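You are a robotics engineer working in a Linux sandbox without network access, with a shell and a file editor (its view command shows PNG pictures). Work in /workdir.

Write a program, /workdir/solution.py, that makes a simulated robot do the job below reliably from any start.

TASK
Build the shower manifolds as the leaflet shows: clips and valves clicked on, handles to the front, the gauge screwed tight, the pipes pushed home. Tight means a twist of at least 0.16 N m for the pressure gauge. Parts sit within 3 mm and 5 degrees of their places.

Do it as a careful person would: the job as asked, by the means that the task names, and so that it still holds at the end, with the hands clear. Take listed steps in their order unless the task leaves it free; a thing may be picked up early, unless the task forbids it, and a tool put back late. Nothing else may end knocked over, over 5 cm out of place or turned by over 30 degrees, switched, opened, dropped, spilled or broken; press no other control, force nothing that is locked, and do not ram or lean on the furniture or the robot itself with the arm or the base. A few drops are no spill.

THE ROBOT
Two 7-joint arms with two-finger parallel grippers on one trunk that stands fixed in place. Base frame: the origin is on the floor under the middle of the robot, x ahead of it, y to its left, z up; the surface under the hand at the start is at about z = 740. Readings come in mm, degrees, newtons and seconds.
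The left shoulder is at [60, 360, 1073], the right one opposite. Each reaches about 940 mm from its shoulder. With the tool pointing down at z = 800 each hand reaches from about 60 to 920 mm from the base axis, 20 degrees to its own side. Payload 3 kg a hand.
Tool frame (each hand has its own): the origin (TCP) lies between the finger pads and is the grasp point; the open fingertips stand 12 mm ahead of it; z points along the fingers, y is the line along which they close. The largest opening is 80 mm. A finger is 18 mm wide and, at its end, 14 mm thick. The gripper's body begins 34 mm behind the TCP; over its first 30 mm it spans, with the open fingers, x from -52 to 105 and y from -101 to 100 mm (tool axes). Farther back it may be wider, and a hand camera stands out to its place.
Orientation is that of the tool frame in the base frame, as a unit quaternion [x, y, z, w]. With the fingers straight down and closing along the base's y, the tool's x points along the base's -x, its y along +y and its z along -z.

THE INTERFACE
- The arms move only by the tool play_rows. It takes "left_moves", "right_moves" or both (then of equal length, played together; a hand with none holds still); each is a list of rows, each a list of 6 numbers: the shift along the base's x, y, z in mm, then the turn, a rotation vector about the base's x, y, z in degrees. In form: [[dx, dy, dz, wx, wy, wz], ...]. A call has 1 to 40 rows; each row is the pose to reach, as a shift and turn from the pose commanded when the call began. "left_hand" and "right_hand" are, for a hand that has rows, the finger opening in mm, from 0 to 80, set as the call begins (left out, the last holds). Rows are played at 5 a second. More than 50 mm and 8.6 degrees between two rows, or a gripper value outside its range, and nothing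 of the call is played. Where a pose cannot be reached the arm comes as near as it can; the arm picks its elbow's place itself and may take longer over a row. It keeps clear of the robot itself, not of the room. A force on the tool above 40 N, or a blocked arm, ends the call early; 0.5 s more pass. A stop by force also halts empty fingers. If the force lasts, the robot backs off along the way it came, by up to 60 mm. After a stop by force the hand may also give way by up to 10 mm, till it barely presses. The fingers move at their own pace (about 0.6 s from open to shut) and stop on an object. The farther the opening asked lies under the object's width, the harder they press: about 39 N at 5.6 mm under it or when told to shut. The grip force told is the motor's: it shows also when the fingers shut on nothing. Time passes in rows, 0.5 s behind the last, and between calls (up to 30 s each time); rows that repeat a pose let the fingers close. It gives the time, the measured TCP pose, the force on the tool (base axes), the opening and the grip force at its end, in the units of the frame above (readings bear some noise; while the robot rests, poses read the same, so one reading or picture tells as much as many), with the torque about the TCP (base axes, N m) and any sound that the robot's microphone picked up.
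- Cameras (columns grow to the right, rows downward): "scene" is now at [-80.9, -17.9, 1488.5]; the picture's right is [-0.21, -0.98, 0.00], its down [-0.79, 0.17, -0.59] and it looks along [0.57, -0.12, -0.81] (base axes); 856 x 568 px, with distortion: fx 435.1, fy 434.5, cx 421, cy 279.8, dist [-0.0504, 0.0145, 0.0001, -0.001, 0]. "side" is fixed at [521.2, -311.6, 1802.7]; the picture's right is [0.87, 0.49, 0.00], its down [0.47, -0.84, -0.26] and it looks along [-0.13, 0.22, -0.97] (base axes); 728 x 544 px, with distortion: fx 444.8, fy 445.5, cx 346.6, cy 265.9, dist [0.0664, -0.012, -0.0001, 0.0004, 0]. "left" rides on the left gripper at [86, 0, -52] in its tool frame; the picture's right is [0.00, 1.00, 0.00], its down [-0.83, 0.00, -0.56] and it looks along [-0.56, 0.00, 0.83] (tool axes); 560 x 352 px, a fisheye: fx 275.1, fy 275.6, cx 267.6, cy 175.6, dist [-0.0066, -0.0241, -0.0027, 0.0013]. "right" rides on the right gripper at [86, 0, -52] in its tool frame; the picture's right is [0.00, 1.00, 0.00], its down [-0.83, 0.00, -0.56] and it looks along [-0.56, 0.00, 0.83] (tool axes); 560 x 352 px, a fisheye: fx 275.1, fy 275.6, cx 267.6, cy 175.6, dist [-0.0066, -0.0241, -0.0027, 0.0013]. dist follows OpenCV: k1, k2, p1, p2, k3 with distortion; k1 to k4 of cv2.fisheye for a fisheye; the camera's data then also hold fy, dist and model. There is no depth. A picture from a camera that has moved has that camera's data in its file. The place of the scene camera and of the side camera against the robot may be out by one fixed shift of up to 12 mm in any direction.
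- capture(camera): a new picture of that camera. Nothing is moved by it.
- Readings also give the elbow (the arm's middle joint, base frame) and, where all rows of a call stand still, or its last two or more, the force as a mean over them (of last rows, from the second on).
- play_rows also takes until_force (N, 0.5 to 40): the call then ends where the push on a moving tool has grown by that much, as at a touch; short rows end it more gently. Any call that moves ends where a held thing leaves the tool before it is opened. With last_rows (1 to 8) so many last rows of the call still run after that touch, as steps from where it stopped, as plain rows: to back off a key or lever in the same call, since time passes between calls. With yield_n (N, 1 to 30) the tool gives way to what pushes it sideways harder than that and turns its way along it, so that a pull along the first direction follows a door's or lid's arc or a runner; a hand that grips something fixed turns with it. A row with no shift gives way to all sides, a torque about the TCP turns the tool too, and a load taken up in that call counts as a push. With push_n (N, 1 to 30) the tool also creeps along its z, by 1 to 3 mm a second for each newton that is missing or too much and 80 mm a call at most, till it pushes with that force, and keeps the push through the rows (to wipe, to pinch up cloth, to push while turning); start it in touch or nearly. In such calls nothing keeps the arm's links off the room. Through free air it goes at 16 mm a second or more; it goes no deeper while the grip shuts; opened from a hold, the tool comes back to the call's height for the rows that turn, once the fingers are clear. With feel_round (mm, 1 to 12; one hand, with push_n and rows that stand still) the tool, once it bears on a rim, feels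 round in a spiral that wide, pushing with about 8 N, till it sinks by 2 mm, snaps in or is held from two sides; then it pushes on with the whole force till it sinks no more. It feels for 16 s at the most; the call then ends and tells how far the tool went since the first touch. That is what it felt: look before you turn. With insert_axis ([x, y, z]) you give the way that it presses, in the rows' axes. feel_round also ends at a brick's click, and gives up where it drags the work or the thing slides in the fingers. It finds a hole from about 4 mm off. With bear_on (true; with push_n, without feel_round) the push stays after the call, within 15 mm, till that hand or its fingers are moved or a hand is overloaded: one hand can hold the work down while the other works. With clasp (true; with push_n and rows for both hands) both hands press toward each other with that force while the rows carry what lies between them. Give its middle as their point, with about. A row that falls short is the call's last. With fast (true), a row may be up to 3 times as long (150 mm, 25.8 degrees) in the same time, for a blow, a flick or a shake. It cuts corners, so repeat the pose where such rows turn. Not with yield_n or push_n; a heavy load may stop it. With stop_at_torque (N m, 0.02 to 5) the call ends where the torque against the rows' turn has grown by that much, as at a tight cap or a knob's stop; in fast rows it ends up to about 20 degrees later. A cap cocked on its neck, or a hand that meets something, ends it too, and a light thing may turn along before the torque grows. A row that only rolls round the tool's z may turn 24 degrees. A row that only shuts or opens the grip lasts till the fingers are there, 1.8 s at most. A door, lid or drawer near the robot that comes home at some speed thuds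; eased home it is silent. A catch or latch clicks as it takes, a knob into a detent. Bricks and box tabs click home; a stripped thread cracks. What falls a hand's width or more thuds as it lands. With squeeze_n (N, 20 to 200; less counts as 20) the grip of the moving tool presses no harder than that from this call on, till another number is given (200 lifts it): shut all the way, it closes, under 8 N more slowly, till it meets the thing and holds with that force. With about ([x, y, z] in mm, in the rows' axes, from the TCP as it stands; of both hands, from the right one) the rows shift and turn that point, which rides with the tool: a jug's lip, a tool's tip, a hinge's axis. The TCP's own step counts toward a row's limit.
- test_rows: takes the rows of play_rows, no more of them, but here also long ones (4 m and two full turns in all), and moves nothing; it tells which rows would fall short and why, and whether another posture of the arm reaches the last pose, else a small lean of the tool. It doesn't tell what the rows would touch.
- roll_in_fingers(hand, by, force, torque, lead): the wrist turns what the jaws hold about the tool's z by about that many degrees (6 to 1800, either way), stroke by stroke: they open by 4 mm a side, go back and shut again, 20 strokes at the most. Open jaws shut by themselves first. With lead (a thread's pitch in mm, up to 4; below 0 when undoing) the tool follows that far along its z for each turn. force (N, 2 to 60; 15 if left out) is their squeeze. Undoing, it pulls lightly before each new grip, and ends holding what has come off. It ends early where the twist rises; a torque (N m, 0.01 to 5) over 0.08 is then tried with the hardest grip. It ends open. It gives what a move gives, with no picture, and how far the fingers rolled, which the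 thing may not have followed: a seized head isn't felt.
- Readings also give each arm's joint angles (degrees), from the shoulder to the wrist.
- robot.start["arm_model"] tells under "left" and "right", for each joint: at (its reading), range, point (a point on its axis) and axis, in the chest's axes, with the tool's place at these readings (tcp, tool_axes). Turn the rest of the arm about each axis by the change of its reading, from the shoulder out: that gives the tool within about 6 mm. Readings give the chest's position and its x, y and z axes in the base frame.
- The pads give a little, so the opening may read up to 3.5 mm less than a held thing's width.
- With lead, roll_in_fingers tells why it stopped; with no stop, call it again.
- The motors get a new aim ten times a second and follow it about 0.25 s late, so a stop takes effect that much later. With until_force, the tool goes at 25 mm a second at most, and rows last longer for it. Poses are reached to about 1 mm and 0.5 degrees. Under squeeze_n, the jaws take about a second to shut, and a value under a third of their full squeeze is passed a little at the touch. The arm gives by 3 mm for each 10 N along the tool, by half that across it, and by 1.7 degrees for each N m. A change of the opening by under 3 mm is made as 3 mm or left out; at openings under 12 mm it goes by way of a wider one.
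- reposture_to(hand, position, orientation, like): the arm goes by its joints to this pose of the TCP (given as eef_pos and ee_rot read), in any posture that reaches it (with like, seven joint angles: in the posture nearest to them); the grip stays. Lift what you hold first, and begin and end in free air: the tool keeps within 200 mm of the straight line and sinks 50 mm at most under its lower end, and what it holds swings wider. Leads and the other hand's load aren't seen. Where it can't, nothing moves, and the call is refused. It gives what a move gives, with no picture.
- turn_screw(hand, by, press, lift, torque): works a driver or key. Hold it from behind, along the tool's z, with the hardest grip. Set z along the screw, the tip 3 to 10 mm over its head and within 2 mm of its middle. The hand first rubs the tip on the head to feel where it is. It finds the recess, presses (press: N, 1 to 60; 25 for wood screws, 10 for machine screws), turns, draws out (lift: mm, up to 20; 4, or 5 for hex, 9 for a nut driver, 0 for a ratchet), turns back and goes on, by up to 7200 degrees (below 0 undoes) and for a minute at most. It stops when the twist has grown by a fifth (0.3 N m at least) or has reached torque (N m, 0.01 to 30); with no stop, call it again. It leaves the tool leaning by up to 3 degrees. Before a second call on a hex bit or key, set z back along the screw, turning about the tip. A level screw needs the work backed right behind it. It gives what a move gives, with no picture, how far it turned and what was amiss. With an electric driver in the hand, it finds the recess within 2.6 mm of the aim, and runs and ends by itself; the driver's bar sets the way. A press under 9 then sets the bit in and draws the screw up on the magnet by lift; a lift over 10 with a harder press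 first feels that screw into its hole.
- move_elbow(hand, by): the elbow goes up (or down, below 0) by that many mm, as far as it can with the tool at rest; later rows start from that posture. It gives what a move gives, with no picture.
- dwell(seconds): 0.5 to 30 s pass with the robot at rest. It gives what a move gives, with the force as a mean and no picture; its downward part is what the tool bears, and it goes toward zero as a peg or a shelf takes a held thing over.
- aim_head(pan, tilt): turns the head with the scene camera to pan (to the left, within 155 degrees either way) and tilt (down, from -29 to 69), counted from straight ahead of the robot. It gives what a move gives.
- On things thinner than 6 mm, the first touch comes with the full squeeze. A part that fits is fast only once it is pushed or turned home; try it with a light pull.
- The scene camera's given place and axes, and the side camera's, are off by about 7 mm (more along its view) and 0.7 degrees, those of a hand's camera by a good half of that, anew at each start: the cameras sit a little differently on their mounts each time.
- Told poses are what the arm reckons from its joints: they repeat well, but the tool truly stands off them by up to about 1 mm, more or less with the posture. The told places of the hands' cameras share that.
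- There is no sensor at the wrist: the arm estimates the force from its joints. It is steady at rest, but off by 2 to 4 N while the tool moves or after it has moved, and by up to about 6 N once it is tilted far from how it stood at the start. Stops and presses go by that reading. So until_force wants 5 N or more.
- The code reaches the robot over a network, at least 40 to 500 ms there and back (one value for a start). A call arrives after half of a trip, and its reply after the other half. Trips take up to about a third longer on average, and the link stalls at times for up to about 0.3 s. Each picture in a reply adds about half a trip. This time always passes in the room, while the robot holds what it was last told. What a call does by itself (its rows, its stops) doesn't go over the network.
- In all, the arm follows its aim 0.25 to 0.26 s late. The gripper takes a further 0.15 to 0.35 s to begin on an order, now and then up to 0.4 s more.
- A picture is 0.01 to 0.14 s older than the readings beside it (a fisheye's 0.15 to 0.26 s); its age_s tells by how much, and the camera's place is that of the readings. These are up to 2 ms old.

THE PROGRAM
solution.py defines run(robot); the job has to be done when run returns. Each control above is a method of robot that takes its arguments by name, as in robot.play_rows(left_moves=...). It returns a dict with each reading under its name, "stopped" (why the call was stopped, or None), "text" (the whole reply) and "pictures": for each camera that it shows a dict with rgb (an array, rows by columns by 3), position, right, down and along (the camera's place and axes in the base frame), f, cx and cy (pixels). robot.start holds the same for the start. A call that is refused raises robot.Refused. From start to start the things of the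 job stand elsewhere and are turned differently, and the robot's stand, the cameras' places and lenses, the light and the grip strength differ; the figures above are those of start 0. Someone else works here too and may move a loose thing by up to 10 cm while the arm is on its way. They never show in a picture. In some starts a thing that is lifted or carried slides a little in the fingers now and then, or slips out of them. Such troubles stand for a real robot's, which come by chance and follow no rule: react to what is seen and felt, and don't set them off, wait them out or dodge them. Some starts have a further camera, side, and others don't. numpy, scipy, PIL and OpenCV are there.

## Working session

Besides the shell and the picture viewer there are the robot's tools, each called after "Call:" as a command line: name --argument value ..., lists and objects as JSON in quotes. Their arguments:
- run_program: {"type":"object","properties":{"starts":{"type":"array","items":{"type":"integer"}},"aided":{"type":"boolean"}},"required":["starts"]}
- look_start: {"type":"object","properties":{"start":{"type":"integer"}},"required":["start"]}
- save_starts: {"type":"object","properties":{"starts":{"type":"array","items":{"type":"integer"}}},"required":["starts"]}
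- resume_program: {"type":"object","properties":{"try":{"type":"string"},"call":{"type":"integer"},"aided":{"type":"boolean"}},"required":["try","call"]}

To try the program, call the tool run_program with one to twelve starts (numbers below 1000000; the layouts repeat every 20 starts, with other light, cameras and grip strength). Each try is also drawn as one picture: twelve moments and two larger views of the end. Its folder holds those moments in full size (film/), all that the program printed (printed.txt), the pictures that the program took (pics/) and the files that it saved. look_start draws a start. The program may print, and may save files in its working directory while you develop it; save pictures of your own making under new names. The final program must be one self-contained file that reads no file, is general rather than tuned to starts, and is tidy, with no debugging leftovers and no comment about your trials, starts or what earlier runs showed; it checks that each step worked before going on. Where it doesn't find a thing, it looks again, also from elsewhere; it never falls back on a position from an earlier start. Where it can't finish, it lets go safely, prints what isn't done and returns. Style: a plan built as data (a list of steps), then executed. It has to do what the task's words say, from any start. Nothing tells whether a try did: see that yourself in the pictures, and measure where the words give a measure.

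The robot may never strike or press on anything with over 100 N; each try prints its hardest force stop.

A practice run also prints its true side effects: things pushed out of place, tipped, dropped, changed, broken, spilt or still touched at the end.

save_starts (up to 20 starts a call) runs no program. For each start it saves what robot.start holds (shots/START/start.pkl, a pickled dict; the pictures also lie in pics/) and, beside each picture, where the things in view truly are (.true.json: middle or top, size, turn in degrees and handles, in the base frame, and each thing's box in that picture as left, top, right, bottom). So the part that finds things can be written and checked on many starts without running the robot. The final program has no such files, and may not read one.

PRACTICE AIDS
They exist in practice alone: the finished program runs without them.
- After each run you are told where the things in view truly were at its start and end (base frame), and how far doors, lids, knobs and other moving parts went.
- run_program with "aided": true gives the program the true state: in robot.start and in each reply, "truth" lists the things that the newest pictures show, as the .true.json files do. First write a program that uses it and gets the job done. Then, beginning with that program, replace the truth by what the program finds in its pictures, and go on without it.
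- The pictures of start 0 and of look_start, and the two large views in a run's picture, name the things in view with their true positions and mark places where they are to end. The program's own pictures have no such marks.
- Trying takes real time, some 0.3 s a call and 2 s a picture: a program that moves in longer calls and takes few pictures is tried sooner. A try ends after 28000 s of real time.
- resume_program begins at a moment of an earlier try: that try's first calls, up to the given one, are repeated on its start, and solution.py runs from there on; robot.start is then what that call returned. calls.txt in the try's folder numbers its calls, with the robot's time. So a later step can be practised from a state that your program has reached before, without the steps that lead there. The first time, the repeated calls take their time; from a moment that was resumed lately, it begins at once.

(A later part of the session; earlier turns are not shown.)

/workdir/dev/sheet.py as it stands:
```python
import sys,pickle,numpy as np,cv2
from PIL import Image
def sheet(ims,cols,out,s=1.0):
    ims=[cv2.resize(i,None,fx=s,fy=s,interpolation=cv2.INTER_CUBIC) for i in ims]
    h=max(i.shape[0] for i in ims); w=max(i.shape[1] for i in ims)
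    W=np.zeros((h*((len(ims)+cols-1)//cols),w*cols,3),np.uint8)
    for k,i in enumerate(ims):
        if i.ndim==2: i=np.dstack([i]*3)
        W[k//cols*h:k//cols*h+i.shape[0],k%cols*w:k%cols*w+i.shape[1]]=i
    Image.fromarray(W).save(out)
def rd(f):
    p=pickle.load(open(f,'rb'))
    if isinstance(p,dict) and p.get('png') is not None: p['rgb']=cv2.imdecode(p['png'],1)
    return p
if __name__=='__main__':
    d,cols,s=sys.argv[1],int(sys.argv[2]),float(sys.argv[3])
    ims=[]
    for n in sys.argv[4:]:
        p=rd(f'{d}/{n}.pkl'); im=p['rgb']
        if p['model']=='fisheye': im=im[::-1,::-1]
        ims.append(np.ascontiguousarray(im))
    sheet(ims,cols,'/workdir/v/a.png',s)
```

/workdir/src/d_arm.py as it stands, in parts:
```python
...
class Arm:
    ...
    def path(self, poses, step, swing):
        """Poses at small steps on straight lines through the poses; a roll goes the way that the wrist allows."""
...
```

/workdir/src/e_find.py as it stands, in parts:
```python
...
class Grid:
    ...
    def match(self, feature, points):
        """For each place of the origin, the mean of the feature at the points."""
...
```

Call:
run_program --starts '[700,701,702,703,704,705,706,707,708,709]'

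```text
start 700: the program ran to its end; ended at 650 s after 355 calls; force stops 1, the hardest at 40 N; side effects: none; picture: runs/047_start700/film.png
truly, at the start (base frame, mm): hot manifold middle [460.0, 282.0, 785.0], turned 1.0 degrees; red pipe tail middle [552.0, -386.0, 797.0], turned -90.0 degrees; red pipe tail middle [553.0, -461.0, 797.0], turned -90.0 degrees; cold manifold middle [461.0, 201.0, 785.0], turned 1.0 degrees; blue pipe tail middle [477.0, -387.0, 797.0], turned -90.0 degrees; blue pipe tail middle [478.0, -462.0, 797.0], turned -90.0 degrees; blue pipe tail middle [478.0, -537.0, 797.0], turned -90.0 degrees; red push-fit valve middle [395.0, -387.0, 784.0], turned -90.0 degrees; red push-fit valve middle [395.0, -462.0, 784.0], turned -90.0 degrees; blue push-fit valve middle [315.0, -388.0, 784.0], turned -90.0 degrees; blue push-fit valve middle [315.0, -463.0, 784.0], turned -90.0 degrees; blue push-fit valve middle [316.0, -538.0, 784.0], turned -90.0 degrees; saddle clip middle [347.0, 122.0, 767.0], turned -89.0 degrees; saddle clip middle [427.0, 123.0, 767.0], turned -89.0 degrees; saddle clip middle [507.0, 124.0, 767.0], turned -89.0 degrees; saddle clip middle [600.0, 136.0, 760.0], turned -123.0 degrees
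truly, at the end (base frame, mm): hot manifold middle [505.0, -90.0, 784.0], turned -90.0 degrees; red pipe tail middle [505.0, -112.0, 876.0], turned -91.0 degrees; red pipe tail middle [505.0, -57.0, 876.0], turned -89.0 degrees; cold manifold middle [395.0, -90.0, 784.0], turned -90.0 degrees; blue pipe tail middle [396.0, -57.0, 876.0], turned -89.0 degrees; blue pipe tail middle [396.0, -112.0, 876.0], turned -90.0 degrees; blue pipe tail middle [395.0, -167.0, 876.0], turned -89.0 degrees; red push-fit valve middle [497.0, -111.0, 821.0], turned -91.0 degrees; red push-fit valve middle [497.0, -56.0, 821.0], turned -91.0 degrees; blue push-fit valve middle [388.0, -111.0, 821.0], turned -90.0 degrees; blue push-fit valve middle [388.0, -166.0, 821.0], turned -90.0 degrees; blue push-fit valve middle [388.0, -56.0, 821.0], turned -89.0 degrees; saddle clip middle [395.0, -18.0, 777.0], turned -90.0 degrees; saddle clip middle [505.0, -18.0, 777.0], turned -90.0 degrees; saddle clip middle [395.0, -202.0, 777.0], turned -91.0 degrees; saddle clip middle [505.0, -202.0, 777.0], turned 90.0 degrees

start 701: the program ran to its end; ended at 794 s after 410 calls; force stops 0; side effects: none; picture: runs/047_start701/film.png
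truly, at the start (base frame, mm): hot manifold middle [534.0, 238.0, 785.0], turned 0.0 degrees; red pipe tail middle [653.0, -405.0, 797.0], turned -92.0 degrees; red pipe tail middle [650.0, -480.0, 797.0], turned -92.0 degrees; cold manifold middle [534.0, 157.0, 785.0], turned 0.0 degrees; blue pipe tail middle [578.0, -403.0, 797.0], turned -92.0 degrees; blue pipe tail middle [575.0, -478.0, 797.0], turned -92.0 degrees; blue pipe tail middle [573.0, -553.0, 797.0], turned -92.0 degrees; red push-fit valve middle [495.0, -400.0, 784.0], turned -92.0 degrees; red push-fit valve middle [489.0, -470.0, 784.0], turned 45.0 degrees; blue push-fit valve middle [415.0, -397.0, 784.0], turned -92.0 degrees; blue push-fit valve middle [413.0, -472.0, 784.0], turned -92.0 degrees; blue push-fit valve middle [410.0, -547.0, 784.0], turned -92.0 degrees; saddle clip middle [444.0, 69.0, 760.0], turned 178.0 degrees; saddle clip middle [500.0, 80.0, 767.0], turned -90.0 degrees; saddle clip middle [580.0, 80.0, 767.0], turned -90.0 degrees; saddle clip middle [660.0, 80.0, 767.0], turned -90.0 degrees
truly, at the end (base frame, mm): hot manifold middle [605.0, -141.0, 784.0], turned -90.0 degrees; red pipe tail middle [605.0, -162.0, 876.0], turned -92.0 degrees; red pipe tail middle [605.0, -107.0, 876.0], turned -91.0 degrees; cold manifold middle [495.0, -140.0, 784.0], turned -90.0 degrees; blue pipe tail middle [496.0, -107.0, 876.0], turned -91.0 degrees; blue pipe tail middle [496.0, -162.0, 876.0], turned -93.0 degrees; blue pipe tail middle [497.0, -216.0, 876.0], turned -92.0 degrees; red push-fit valve middle [597.0, -107.0, 821.0], turned -90.0 degrees; red push-fit valve middle [597.0, -161.0, 821.0], turned -90.0 degrees; blue push-fit valve middle [488.0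, -161.0, 821.0], turned -91.0 degrees; blue push-fit valve middle [488.0, -106.0, 821.0], turned -90.0 degrees; blue push-fit valve middle [488.0, -216.0, 821.0], turned -90.0 degrees; saddle clip middle [605.0, -252.0, 777.0], turned 91.0 degrees; saddle clip middle [605.0, -68.0, 777.0], turned -90.0 degrees; saddle clip middle [495.0, -68.0, 777.0], turned -90.0 degrees; saddle clip middle [495.0, -252.0, 777.0], turned -90.0 degrees
hot left clip: the clip is not where it was

start 702: the program ran to its end; ended at 698 s after 373 calls; force stops 0; side effects: none; picture: runs/047_start702/film.png
truly, at the start (base frame, mm): hot manifold middle [558.0, 373.0, 785.0], turned 1.0 degrees; red pipe tail middle [643.0, -262.0, 797.0], turned -90.0 degrees; red pipe tail middle [643.0, -337.0, 797.0], turned -90.0 degrees; cold manifold middle [559.0, 292.0, 785.0], turned 1.0 degrees; blue pipe tail middle [568.0, -262.0, 797.0], turned -90.0 degrees; blue pipe tail middle [568.0, -337.0, 797.0], turned -90.0 degrees; blue pipe tail middle [568.0, -412.0, 797.0], turned -90.0 degrees; red push-fit valve middle [486.0, -261.0, 784.0], turned -90.0 degrees; red push-fit valve middle [486.0, -336.0, 784.0], turned -90.0 degrees; blue push-fit valve middle [406.0, -261.0, 784.0], turned -90.0 degrees; blue push-fit valve middle [406.0, -336.0, 784.0], turned -90.0 degrees; blue push-fit valve middle [405.0, -411.0, 784.0], turned -90.0 degrees; saddle clip middle [460.0, 214.0, 760.0], turned 88.0 degrees; saddle clip middle [526.0, 215.0, 767.0], turned -89.0 degrees; saddle clip middle [606.0, 215.0, 767.0], turned -89.0 degrees; saddle clip middle [702.0, 207.0, 760.0], turned -5.0 degrees
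truly, at the end (base frame, mm): hot manifold middle [605.0, 12.0, 784.0], turned -90.0 degrees; red pipe tail middle [606.0, 46.0, 876.0], turned -89.0 degrees; red pipe tail middle [605.0, -9.0, 876.0], turned -91.0 degrees; cold manifold middle [495.0, 10.0, 784.0], turned -90.0 degrees; blue pipe tail middle [496.0, 44.0, 876.0], turned -91.0 degrees; blue pipe tail middle [495.0, -11.0, 876.0], turned -91.0 degrees; blue pipe tail middle [496.0, -66.0, 876.0], turned -91.0 degrees; red push-fit valve middle [597.0, 46.0, 821.0], turned -90.0 degrees; red push-fit valve middle [598.0, -9.0, 821.0], turned -91.0 degrees; blue push-fit valve middle [488.0, 44.0, 821.0], turned -90.0 degrees; blue push-fit valve middle [488.0, -66.0, 821.0], turned -91.0 degrees; blue push-fit valve middle [488.0, -11.0, 821.0], turned -90.0 degrees; saddle clip middle [605.0, -102.0, 777.0], turned 90.0 degrees; saddle clip middle [495.0, -102.0, 777.0], turned -91.0 degrees; saddle clip middle [495.0, 82.0, 777.0], turned -91.0 degrees; saddle clip middle [605.0, 82.0, 777.0], turned 90.0 degrees

start 703: the program ran to its end; ended at 709 s after 390 calls; force stops 0; side effects: none; picture: runs/047_start703/film.png
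truly, at the start (base frame, mm): hot manifold middle [434.0, 238.0, 785.0], turned 0.0 degrees; red pipe tail middle [538.0, -410.0, 797.0], turned -89.0 degrees; red pipe tail middle [539.0, -485.0, 797.0], turned -89.0 degrees; cold manifold middle [434.0, 157.0, 785.0], turned 0.0 degrees; blue pipe tail middle [463.0, -410.0, 797.0], turned -89.0 degrees; blue pipe tail middle [464.0, -485.0, 797.0], turned -89.0 degrees; blue pipe tail middle [465.0, -560.0, 797.0], turned -89.0 degrees; red push-fit valve middle [381.0, -411.0, 784.0], turned -89.0 degrees; red push-fit valve middle [381.0, -486.0, 784.0], turned -89.0 degrees; blue push-fit valve middle [301.0, -412.0, 784.0], turned -89.0 degrees; blue push-fit valve middle [284.0, -463.0, 763.0], turned 124.0 degrees; blue push-fit valve middle [302.0, -562.0, 784.0], turned -89.0 degrees; saddle clip middle [320.0, 80.0, 767.0], turned -90.0 degrees; saddle clip middle [388.0, 67.0, 760.0], turned 117.0 degrees; saddle clip middle [480.0, 80.0, 767.0], turned -90.0 degrees; saddle clip middle [560.0, 80.0, 767.0], turned -90.0 degrees
truly, at the end (base frame, mm): hot manifold middle [505.0, -140.0, 784.0], turned -90.0 degrees; red pipe tail middle [506.0, -161.0, 876.0], turned -89.0 degrees; red pipe tail middle [505.0, -107.0, 876.0], turned -89.0 degrees; cold manifold middle [395.0, -138.0, 784.0], turned -90.0 degrees; blue pipe tail middle [396.0, -104.0, 876.0], turned -89.0 degrees; blue pipe tail middle [396.0, -214.0, 876.0], turned -89.0 degrees; blue pipe tail middle [395.0, -159.0, 876.0], turned -90.0 degrees; red push-fit valve middle [497.0, -161.0, 821.0], turned -89.0 degrees; red push-fit valve middle [497.0, -106.0, 821.0], turned -90.0 degrees; blue push-fit valve middle [387.0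, -159.0, 821.0], turned -90.0 degrees; blue push-fit valve middle [387.0, -214.0, 821.0], turned -89.0 degrees; blue push-fit valve middle [388.0, -104.0, 821.0], turned -90.0 degrees; saddle clip middle [505.0, -68.0, 777.0], turned -90.0 degrees; saddle clip middle [395.0, -252.0, 777.0], turned -90.0 degrees; saddle clip middle [395.0, -68.0, 777.0], turned -90.0 degrees; saddle clip middle [505.0, -252.0, 777.0], turned 90.0 degrees

start 704: the program ran to its end; ended at 704 s after 409 calls; force stops 0; side effects: none; picture: runs/047_start704/film.png
truly, at the start (base frame, mm): hot manifold middle [476.0, 429.0, 785.0], turned -1.0 degrees; red pipe tail middle [605.0, -253.0, 797.0], turned -96.0 degrees; red pipe tail middle [597.0, -328.0, 797.0], turned -96.0 degrees; cold manifold middle [474.0, 348.0, 785.0], turned -1.0 degrees; blue pipe tail middle [530.0, -246.0, 797.0], turned -96.0 degrees; blue pipe tail middle [522.0, -321.0, 797.0], turned -96.0 degrees; blue pipe tail middle [515.0, -395.0, 797.0], turned -96.0 degrees; red push-fit valve middle [424.0, -255.0, 763.0], turned -134.0 degrees; red push-fit valve middle [440.0, -313.0, 784.0], turned -96.0 degrees; blue push-fit valve middle [368.0, -230.0, 784.0], turned -96.0 degrees; blue push-fit valve middle [361.0, -305.0, 784.0], turned -96.0 degrees; blue push-fit valve middle [353.0, -379.0, 784.0], turned -96.0 degrees; saddle clip middle [374.0, 274.0, 760.0], turned 146.0 degrees; saddle clip middle [439.0, 272.0, 767.0], turned -91.0 degrees; saddle clip middle [519.0, 271.0, 767.0], turned -91.0 degrees; saddle clip middle [599.0, 269.0, 767.0], turned -91.0 degrees
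truly, at the end (base frame, mm): hot manifold middle [555.0, 60.0, 784.0], turned -90.0 degrees; red pipe tail middle [555.0, 94.0, 876.0], turned -94.0 degrees; red pipe tail middle [555.0, 39.0, 876.0], turned -95.0 degrees; cold manifold middle [445.0, 61.0, 784.0], turned -90.0 degrees; blue pipe tail middle [445.0, -15.0, 876.0], turned -95.0 degrees; blue pipe tail middle [446.0, 40.0, 876.0], turned -95.0 degrees; blue pipe tail middle [446.0, 95.0, 876.0], turned -95.0 degrees; red push-fit valve middle [547.0, 39.0, 821.0], turned -90.0 degrees; red push-fit valve middle [547.0, 94.0, 821.0], turned -90.0 degrees; blue push-fit valve middle [438.0, 95.0, 821.0], turned -90.0 degrees; blue push-fit valve middle [438.0, 40.0, 821.0], turned -90.0 degrees; blue push-fit valve middle [438.0, -15.0, 821.0], turned -89.0 degrees; saddle clip middle [555.0, -52.0, 777.0], turned 90.0 degrees; saddle clip middle [555.0, 132.0, 777.0], turned -90.0 degrees; saddle clip middle [445.0, 132.0, 777.0], turned -90.0 degrees; saddle clip middle [445.0, -52.0, 777.0], turned -90.0 degrees
red valve 2: the red valve lies too close to something for that grip

start 705: the program ran to its end; ended at 791 s after 438 calls; force stops 1, the hardest at 40 N; side effects: none; picture: runs/047_start705/film.png
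truly, at the start (base frame, mm): hot manifold middle [534.0, 388.0, 785.0], turned 0.0 degrees; red pipe tail middle [634.0, -236.0, 797.0], turned -89.0 degrees; red pipe tail middle [635.0, -311.0, 797.0], turned -89.0 degrees; cold manifold middle [534.0, 307.0, 785.0], turned 0.0 degrees; blue pipe tail middle [559.0, -237.0, 797.0], turned -89.0 degrees; blue pipe tail middle [560.0, -312.0, 797.0], turned -89.0 degrees; blue pipe tail middle [561.0, -387.0, 797.0], turned -89.0 degrees; red push-fit valve middle [476.0, -237.0, 784.0], turned -89.0 degrees; red push-fit valve middle [477.0, -312.0, 784.0], turned -89.0 degrees; blue push-fit valve middle [396.0, -238.0, 784.0], turned -89.0 degrees; blue push-fit valve middle [397.0, -313.0, 784.0], turned -89.0 degrees; blue push-fit valve middle [389.0, -429.0, 759.0], turned -90.0 degrees; saddle clip middle [424.0, 215.0, 760.0], turned -169.0 degrees; saddle clip middle [500.0, 230.0, 767.0], turned -90.0 degrees; saddle clip middle [580.0, 230.0, 767.0], turned -90.0 degrees; saddle clip middle [675.0, 217.0, 760.0], turned 144.0 degrees
truly, at the end (base frame, mm): hot manifold middle [605.0, 11.0, 784.0], turned -90.0 degrees; red pipe tail middle [607.0, -10.0, 876.0], turned -90.0 degrees; red pipe tail middle [606.0, 45.0, 876.0], turned -90.0 degrees; cold manifold middle [495.0, 10.0, 784.0], turned -90.0 degrees; blue pipe tail middle [496.0, 44.0, 876.0], turned -90.0 degrees; blue pipe tail middle [496.0, -67.0, 876.0], turned -89.0 degrees; blue pipe tail middle [496.0, -10.0, 876.0], turned -90.0 degrees; red push-fit valve middle [598.0, 45.0, 821.0], turned -91.0 degrees; red push-fit valve middle [598.0, -10.0, 821.0], turned -90.0 degrees; blue push-fit valve middle [487.0, 44.0, 821.0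], turned -90.0 degrees; blue push-fit valve middle [488.0, -10.0, 821.0], turned -91.0 degrees; blue push-fit valve middle [487.0, -66.0, 821.0], turned -89.0 degrees; saddle clip middle [495.0, -102.0, 777.0], turned 90.0 degrees; saddle clip middle [605.0, 82.0, 777.0], turned -90.0 degrees; saddle clip middle [495.0, 82.0, 777.0], turned -90.0 degrees; saddle clip middle [605.0, -102.0, 777.0], turned 90.0 degrees

start 706: the program ran to its end; ended at 746 s after 392 calls; force stops 0; side effects: none; picture: runs/047_start706/film.png
truly, at the start (base frame, mm): hot manifold middle [511.0, 229.0, 785.0], turned 2.0 degrees; red pipe tail middle [652.0, -425.0, 797.0], turned -88.0 degrees; red pipe tail middle [655.0, -500.0, 797.0], turned -88.0 degrees; cold manifold middle [514.0, 148.0, 785.0], turned 2.0 degrees; blue pipe tail middle [577.0, -428.0, 797.0], turned -88.0 degrees; blue pipe tail middle [580.0, -503.0, 797.0], turned -88.0 degrees; blue pipe tail middle [582.0, -578.0, 797.0], turned -88.0 degrees; red push-fit valve middle [494.0, -431.0, 784.0], turned -88.0 degrees; red push-fit valve middle [497.0, -506.0, 784.0], turned -88.0 degrees; blue push-fit valve middle [414.0, -433.0, 784.0], turned -88.0 degrees; blue push-fit valve middle [417.0, -508.0, 784.0], turned -88.0 degrees; blue push-fit valve middle [420.0, -583.0, 784.0], turned -88.0 degrees; saddle clip middle [402.0, 67.0, 767.0], turned -88.0 degrees; saddle clip middle [501.0, 63.0, 760.0], turned -65.0 degrees; saddle clip middle [580.0, 60.0, 760.0], turned -155.0 degrees; saddle clip middle [642.0, 75.0, 767.0], turned -88.0 degrees
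truly, at the end (base frame, mm): hot manifold middle [605.0, -140.0, 784.0], turned -90.0 degrees; red pipe tail middle [605.0, -161.0, 876.0], turned -88.0 degrees; red pipe tail middle [606.0, -106.0, 876.0], turned -88.0 degrees; cold manifold middle [495.0, -140.0, 784.0], turned -90.0 degrees; blue pipe tail middle [496.0, -106.0, 876.0], turned -87.0 degrees; blue pipe tail middle [495.0, -217.0, 876.0], turned -88.0 degrees; blue pipe tail middle [496.0, -161.0, 876.0], turned -88.0 degrees; red push-fit valve middle [597.0, -106.0, 821.0], turned -90.0 degrees; red push-fit valve middle [597.0, -161.0, 821.0], turned -90.0 degrees; blue push-fit valve middle [488.0, -161.0, 821.0], turned -90.0 degrees; blue push-fit valve middle [488.0, -216.0, 821.0], turned -90.0 degrees; blue push-fit valve middle [487.0, -106.0, 821.0], turned -90.0 degrees; saddle clip middle [605.0, -68.0, 777.0], turned -90.0 degrees; saddle clip middle [495.0, -252.0, 777.0], turned 90.0 degrees; saddle clip middle [605.0, -252.0, 777.0], turned 90.0 degrees; saddle clip middle [495.0, -68.0, 777.0], turned -90.0 degrees
cold left clip: the clip is not where it was

start 707: the program ran to its end; ended at 1012 s after 511 calls; force stops 0; side effects: none; picture: runs/047_start707/film.png
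truly, at the start (base frame, mm): hot manifold middle [445.0, 280.0, 785.0], turned 0.0 degrees; red pipe tail middle [534.0, -383.0, 797.0], turned -89.0 degrees; red pipe tail middle [535.0, -458.0, 797.0], turned -89.0 degrees; cold manifold middle [445.0, 199.0, 785.0], turned 0.0 degrees; blue pipe tail middle [459.0, -384.0, 797.0], turned -89.0 degrees; blue pipe tail middle [460.0, -459.0, 797.0], turned -89.0 degrees; blue pipe tail middle [461.0, -534.0, 797.0], turned -89.0 degrees; red push-fit valve middle [376.0, -386.0, 784.0], turned -89.0 degrees; red push-fit valve middle [386.0, -487.0, 764.0], turned 86.0 degrees; blue push-fit valve middle [325.0, -411.0, 763.0], turned -57.0 degrees; blue push-fit valve middle [297.0, -462.0, 784.0], turned -89.0 degrees; blue push-fit valve middle [299.0, -537.0, 784.0], turned -89.0 degrees; saddle clip middle [350.0, 132.0, 760.0], turned -113.0 degrees; saddle clip middle [426.0, 117.0, 760.0], turned -10.0 degrees; saddle clip middle [489.0, 140.0, 760.0], turned -173.0 degrees; saddle clip middle [571.0, 122.0, 767.0], turned -90.0 degrees
truly, at the end (base frame, mm): hot manifold middle [505.0, -88.0, 784.0], turned -90.0 degrees; red pipe tail middle [506.0, -110.0, 876.0], turned -89.0 degrees; red pipe tail middle [505.0, -54.0, 876.0], turned -88.0 degrees; cold manifold middle [395.0, -91.0, 784.0], turned -90.0 degrees; blue pipe tail middle [396.0, -167.0, 876.0], turned -89.0 degrees; blue pipe tail middle [396.0, -112.0, 876.0], turned -91.0 degrees; blue pipe tail middle [397.0, -56.0, 876.0], turned -90.0 degrees; red push-fit valve middle [497.0, -54.0, 821.0], turned -90.0 degrees; red push-fit valve middle [497.0, -109.0, 821.0], turned -89.0 degrees; blue push-fit valve middle [388.0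, -167.0, 821.0], turned -89.0 degrees; blue push-fit valve middle [388.0, -112.0, 821.0], turned -90.0 degrees; blue push-fit valve middle [388.0, -56.0, 821.0], turned -91.0 degrees; saddle clip middle [395.0, -18.0, 777.0], turned 90.0 degrees; saddle clip middle [395.0, -202.0, 777.0], turned 90.0 degrees; saddle clip middle [505.0, -18.0, 777.0], turned 90.0 degrees; saddle clip middle [505.0, -202.0, 777.0], turned 90.0 degrees
red valve 2: the red valve slipped out of the fingers
blue valve 1: the blue valve slipped out of the fingers

start 708: the program ran to its end; ended at 738 s after 390 calls; force stops 0; side effects: none; picture: runs/047_start708/film.png
truly, at the start (base frame, mm): hot manifold middle [470.0, 431.0, 785.0], turned 1.0 degrees; red pipe tail middle [603.0, -220.0, 797.0], turned -95.0 degrees; red pipe tail middle [597.0, -295.0, 797.0], turned -95.0 degrees; cold manifold middle [472.0, 350.0, 785.0], turned 1.0 degrees; blue pipe tail middle [529.0, -214.0, 797.0], turned -95.0 degrees; blue pipe tail middle [522.0, -288.0, 797.0], turned -95.0 degrees; blue pipe tail middle [516.0, -363.0, 797.0], turned -95.0 degrees; red push-fit valve middle [446.0, -207.0, 784.0], turned -95.0 degrees; red push-fit valve middle [440.0, -281.0, 784.0], turned -95.0 degrees; blue push-fit valve middle [366.0, -200.0, 784.0], turned -95.0 degrees; blue push-fit valve middle [341.0, -265.0, 763.0], turned 158.0 degrees; blue push-fit valve middle [354.0, -349.0, 784.0], turned -95.0 degrees; saddle clip middle [360.0, 270.0, 767.0], turned -89.0 degrees; saddle clip middle [440.0, 272.0, 767.0], turned -89.0 degrees; saddle clip middle [516.0, 291.0, 760.0], turned 57.0 degrees; saddle clip middle [600.0, 275.0, 767.0], turned -89.0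 degrees
truly, at the end (base frame, mm): hot manifold middle [555.0, 60.0, 784.0], turned -90.0 degrees; red pipe tail middle [556.0, 94.0, 876.0], turned -95.0 degrees; red pipe tail middle [556.0, 39.0, 876.0], turned -95.0 degrees; cold manifold middle [445.0, 60.0, 784.0], turned -90.0 degrees; blue pipe tail middle [446.0, 94.0, 876.0], turned -93.0 degrees; blue pipe tail middle [445.0, 39.0, 876.0], turned -94.0 degrees; blue pipe tail middle [445.0, -16.0, 876.0], turned -94.0 degrees; red push-fit valve middle [548.0, 39.0, 821.0], turned -92.0 degrees; red push-fit valve middle [547.0, 94.0, 821.0], turned -91.0 degrees; blue push-fit valve middle [437.0, 94.0, 821.0], turned -90.0 degrees; blue push-fit valve middle [437.0, -16.0, 821.0], turned -90.0 degrees; blue push-fit valve middle [437.0, 39.0, 821.0], turned -90.0 degrees; saddle clip middle [445.0, -52.0, 777.0], turned -90.0 degrees; saddle clip middle [555.0, 132.0, 777.0], turned -90.0 degrees; saddle clip middle [555.0, -52.0, 777.0], turned 90.0 degrees; saddle clip middle [445.0, 132.0, 777.0], turned -90.0 degrees
red valve 1: the red valve slipped out of the fingers

start 709: the program ran to its end; ended at 709 s after 376 calls; force stops 1, the hardest at 40 N; side effects: none; picture: runs/047_start709/film.png
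truly, at the start (base frame, mm): hot manifold middle [468.0, 378.0, 785.0], turned 2.0 degrees; red pipe tail middle [604.0, -293.0, 797.0], turned -94.0 degrees; red pipe tail middle [599.0, -368.0, 797.0], turned -94.0 degrees; cold manifold middle [471.0, 297.0, 785.0], turned 2.0 degrees; blue pipe tail middle [530.0, -288.0, 797.0], turned -94.0 degrees; blue pipe tail middle [524.0, -362.0, 797.0], turned -94.0 degrees; blue pipe tail middle [518.0, -437.0, 797.0], turned -94.0 degrees; red push-fit valve middle [447.0, -281.0, 784.0], turned -94.0 degrees; red push-fit valve middle [441.0, -356.0, 784.0], turned -94.0 degrees; blue push-fit valve middle [367.0, -275.0, 784.0], turned -94.0 degrees; blue push-fit valve middle [386.0, -318.0, 763.0], turned 43.0 degrees; blue push-fit valve middle [356.0, -425.0, 784.0], turned -94.0 degrees; saddle clip middle [359.0, 216.0, 767.0], turned -88.0 degrees; saddle clip middle [439.0, 219.0, 767.0], turned -88.0 degrees; saddle clip middle [519.0, 222.0, 767.0], turned -88.0 degrees; saddle clip middle [599.0, 225.0, 767.0], turned -88.0 degrees
truly, at the end (base frame, mm): hot manifold middle [555.0, 10.0, 784.0], turned -90.0 degrees; red pipe tail middle [555.0, 44.0, 876.0], turned -93.0 degrees; red pipe tail middle [556.0, -11.0, 876.0], turned -94.0 degrees; cold manifold middle [445.0, 10.0, 784.0], turned -90.0 degrees; blue pipe tail middle [446.0, 45.0, 876.0], turned -93.0 degrees; blue pipe tail middle [447.0, -10.0, 876.0], turned -94.0 degrees; blue pipe tail middle [446.0, -66.0, 876.0], turned -93.0 degrees; red push-fit valve middle [547.0, 44.0, 821.0], turned -90.0 degrees; red push-fit valve middle [547.0, -11.0, 821.0], turned -90.0 degrees; blue push-fit valve middle [438.0, 45.0, 821.0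], turned -90.0 degrees; blue push-fit valve middle [438.0, -66.0, 821.0], turned -89.0 degrees; blue push-fit valve middle [438.0, -10.0, 821.0], turned -90.0 degrees; saddle clip middle [555.0, -102.0, 777.0], turned -90.0 degrees; saddle clip middle [555.0, 82.0, 777.0], turned -89.0 degrees; saddle clip middle [445.0, -102.0, 777.0], turned -90.0 degrees; saddle clip middle [445.0, 82.0, 777.0], turned -90.0 degrees
```

```bash
cd /workdir && cat > dev/endsheet.py <<'E'
import sys,glob,os,re,numpy as np
sys.path.insert(0,'dev')
from sheet import sheet
from PIL import Image
ims=[]
for d in sorted(glob.glob(f'runs/{sys.argv[1]}_start*')):
    fs=sorted(glob.glob(d+'/pics/*.png')+glob.glob(d+'/pics/*.jpg'),key=lambda f:int(re.match(r'\d+',os.path.basename(f)).group()))
    im=np.array(Image.open(fs[-3]).convert('RGB'))[::-1,::-1]
    ims.append(np.ascontiguousarray(im[20:330,90:490]))
sheet(ims,4,'v/a.png',1.0)
E
python3 dev/endsheet.py 047; for d in runs/047_start*; do echo $d $(grep -c roll_in $d/calls.txt); done; grep roll_in runs/047_start700/calls.txt | cut -c1-400; ls runs/047_start700
```

```text
runs/047_start700 3
runs/047_start701 3
runs/047_start702 3
runs/047_start703 3
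runs/047_start704 3
runs/047_start705 3
runs/047_start706 3
runs/047_start707 3
runs/047_start708 3
runs/047_start709 3
179 324.5 s roll_in_fingers
180 375.6 s roll_in_fingers
181 389.7 s roll_in_fingers
calls.txt
film
film.png
pics
printed.txt
solution.py
```

View /workdir/v/a.png

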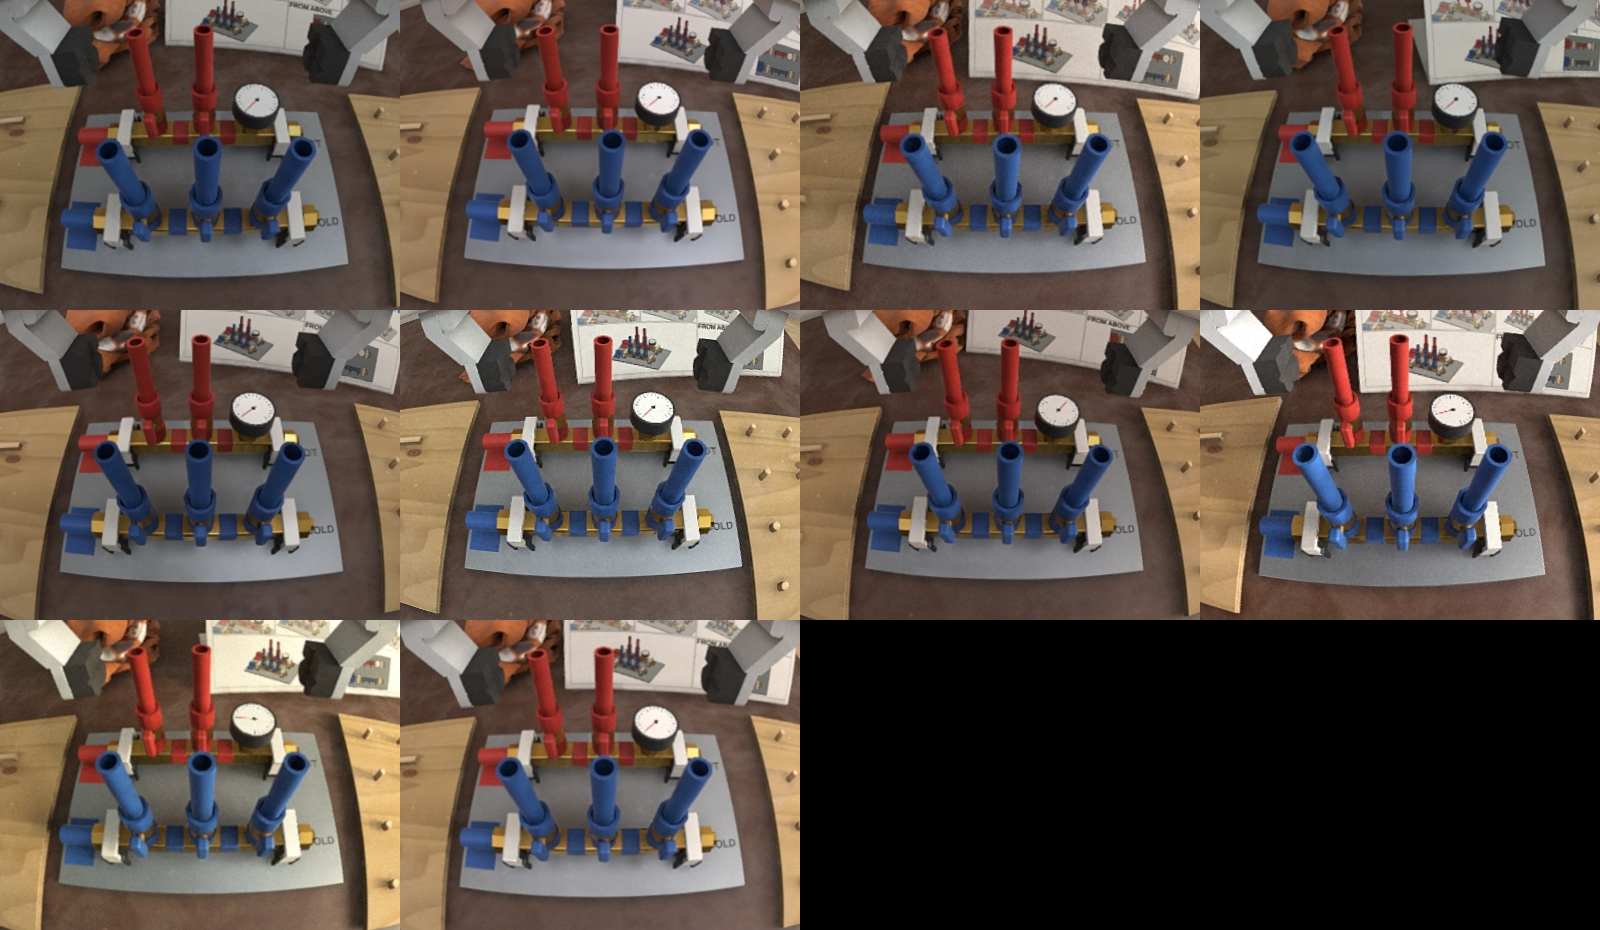

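```bash
cd /workdir && for d in runs/047_start*; do echo $d $(grep -B1 -A1 roll_in $d/calls.txt | awk '{printf "%s(%s) ",$2,substr($4,1,4)}'); done; md5sum solution.py
```

```text
runs/047_start700 255.8(play) 324.5(roll) 375.6(roll) 389.7(roll) 391.1(play)
runs/047_start701 315.3(play) 384.8(roll) 446.8(roll) 462.0(roll) 463.2(play)
runs/047_start702 296.5(play) 362.4(roll) 421.1(roll) 434.3(roll) 435.6(play)
runs/047_start703 274.8(play) 344.5(roll) 403.6(roll) 418.9(roll) 419.9(play)
runs/047_start704 249.4(play) 315.8(roll) 364.6(roll) 377.8(roll) 378.8(play)
runs/047_start705 292.0(play) 358.2(roll) 417.2(roll) 431.1(roll) 432.1(play)
runs/047_start706 327.1(play) 396.2(roll) 447.0(roll) 460.9(roll) 462.3(play)
runs/047_start707 398.4(play) 465.7(roll) 517.3(roll) 530.9(roll) 532.2(play)
runs/047_start708 260.6(play) 327.4(roll) 385.4(roll) 399.0(roll) 400.1(play)
runs/047_start709 239.7(play) 309.9(roll) 361.9(roll) 376.4(roll) 377.6(play)
9875d8ceace778b6753276875cfd6cfb  solution.py
```

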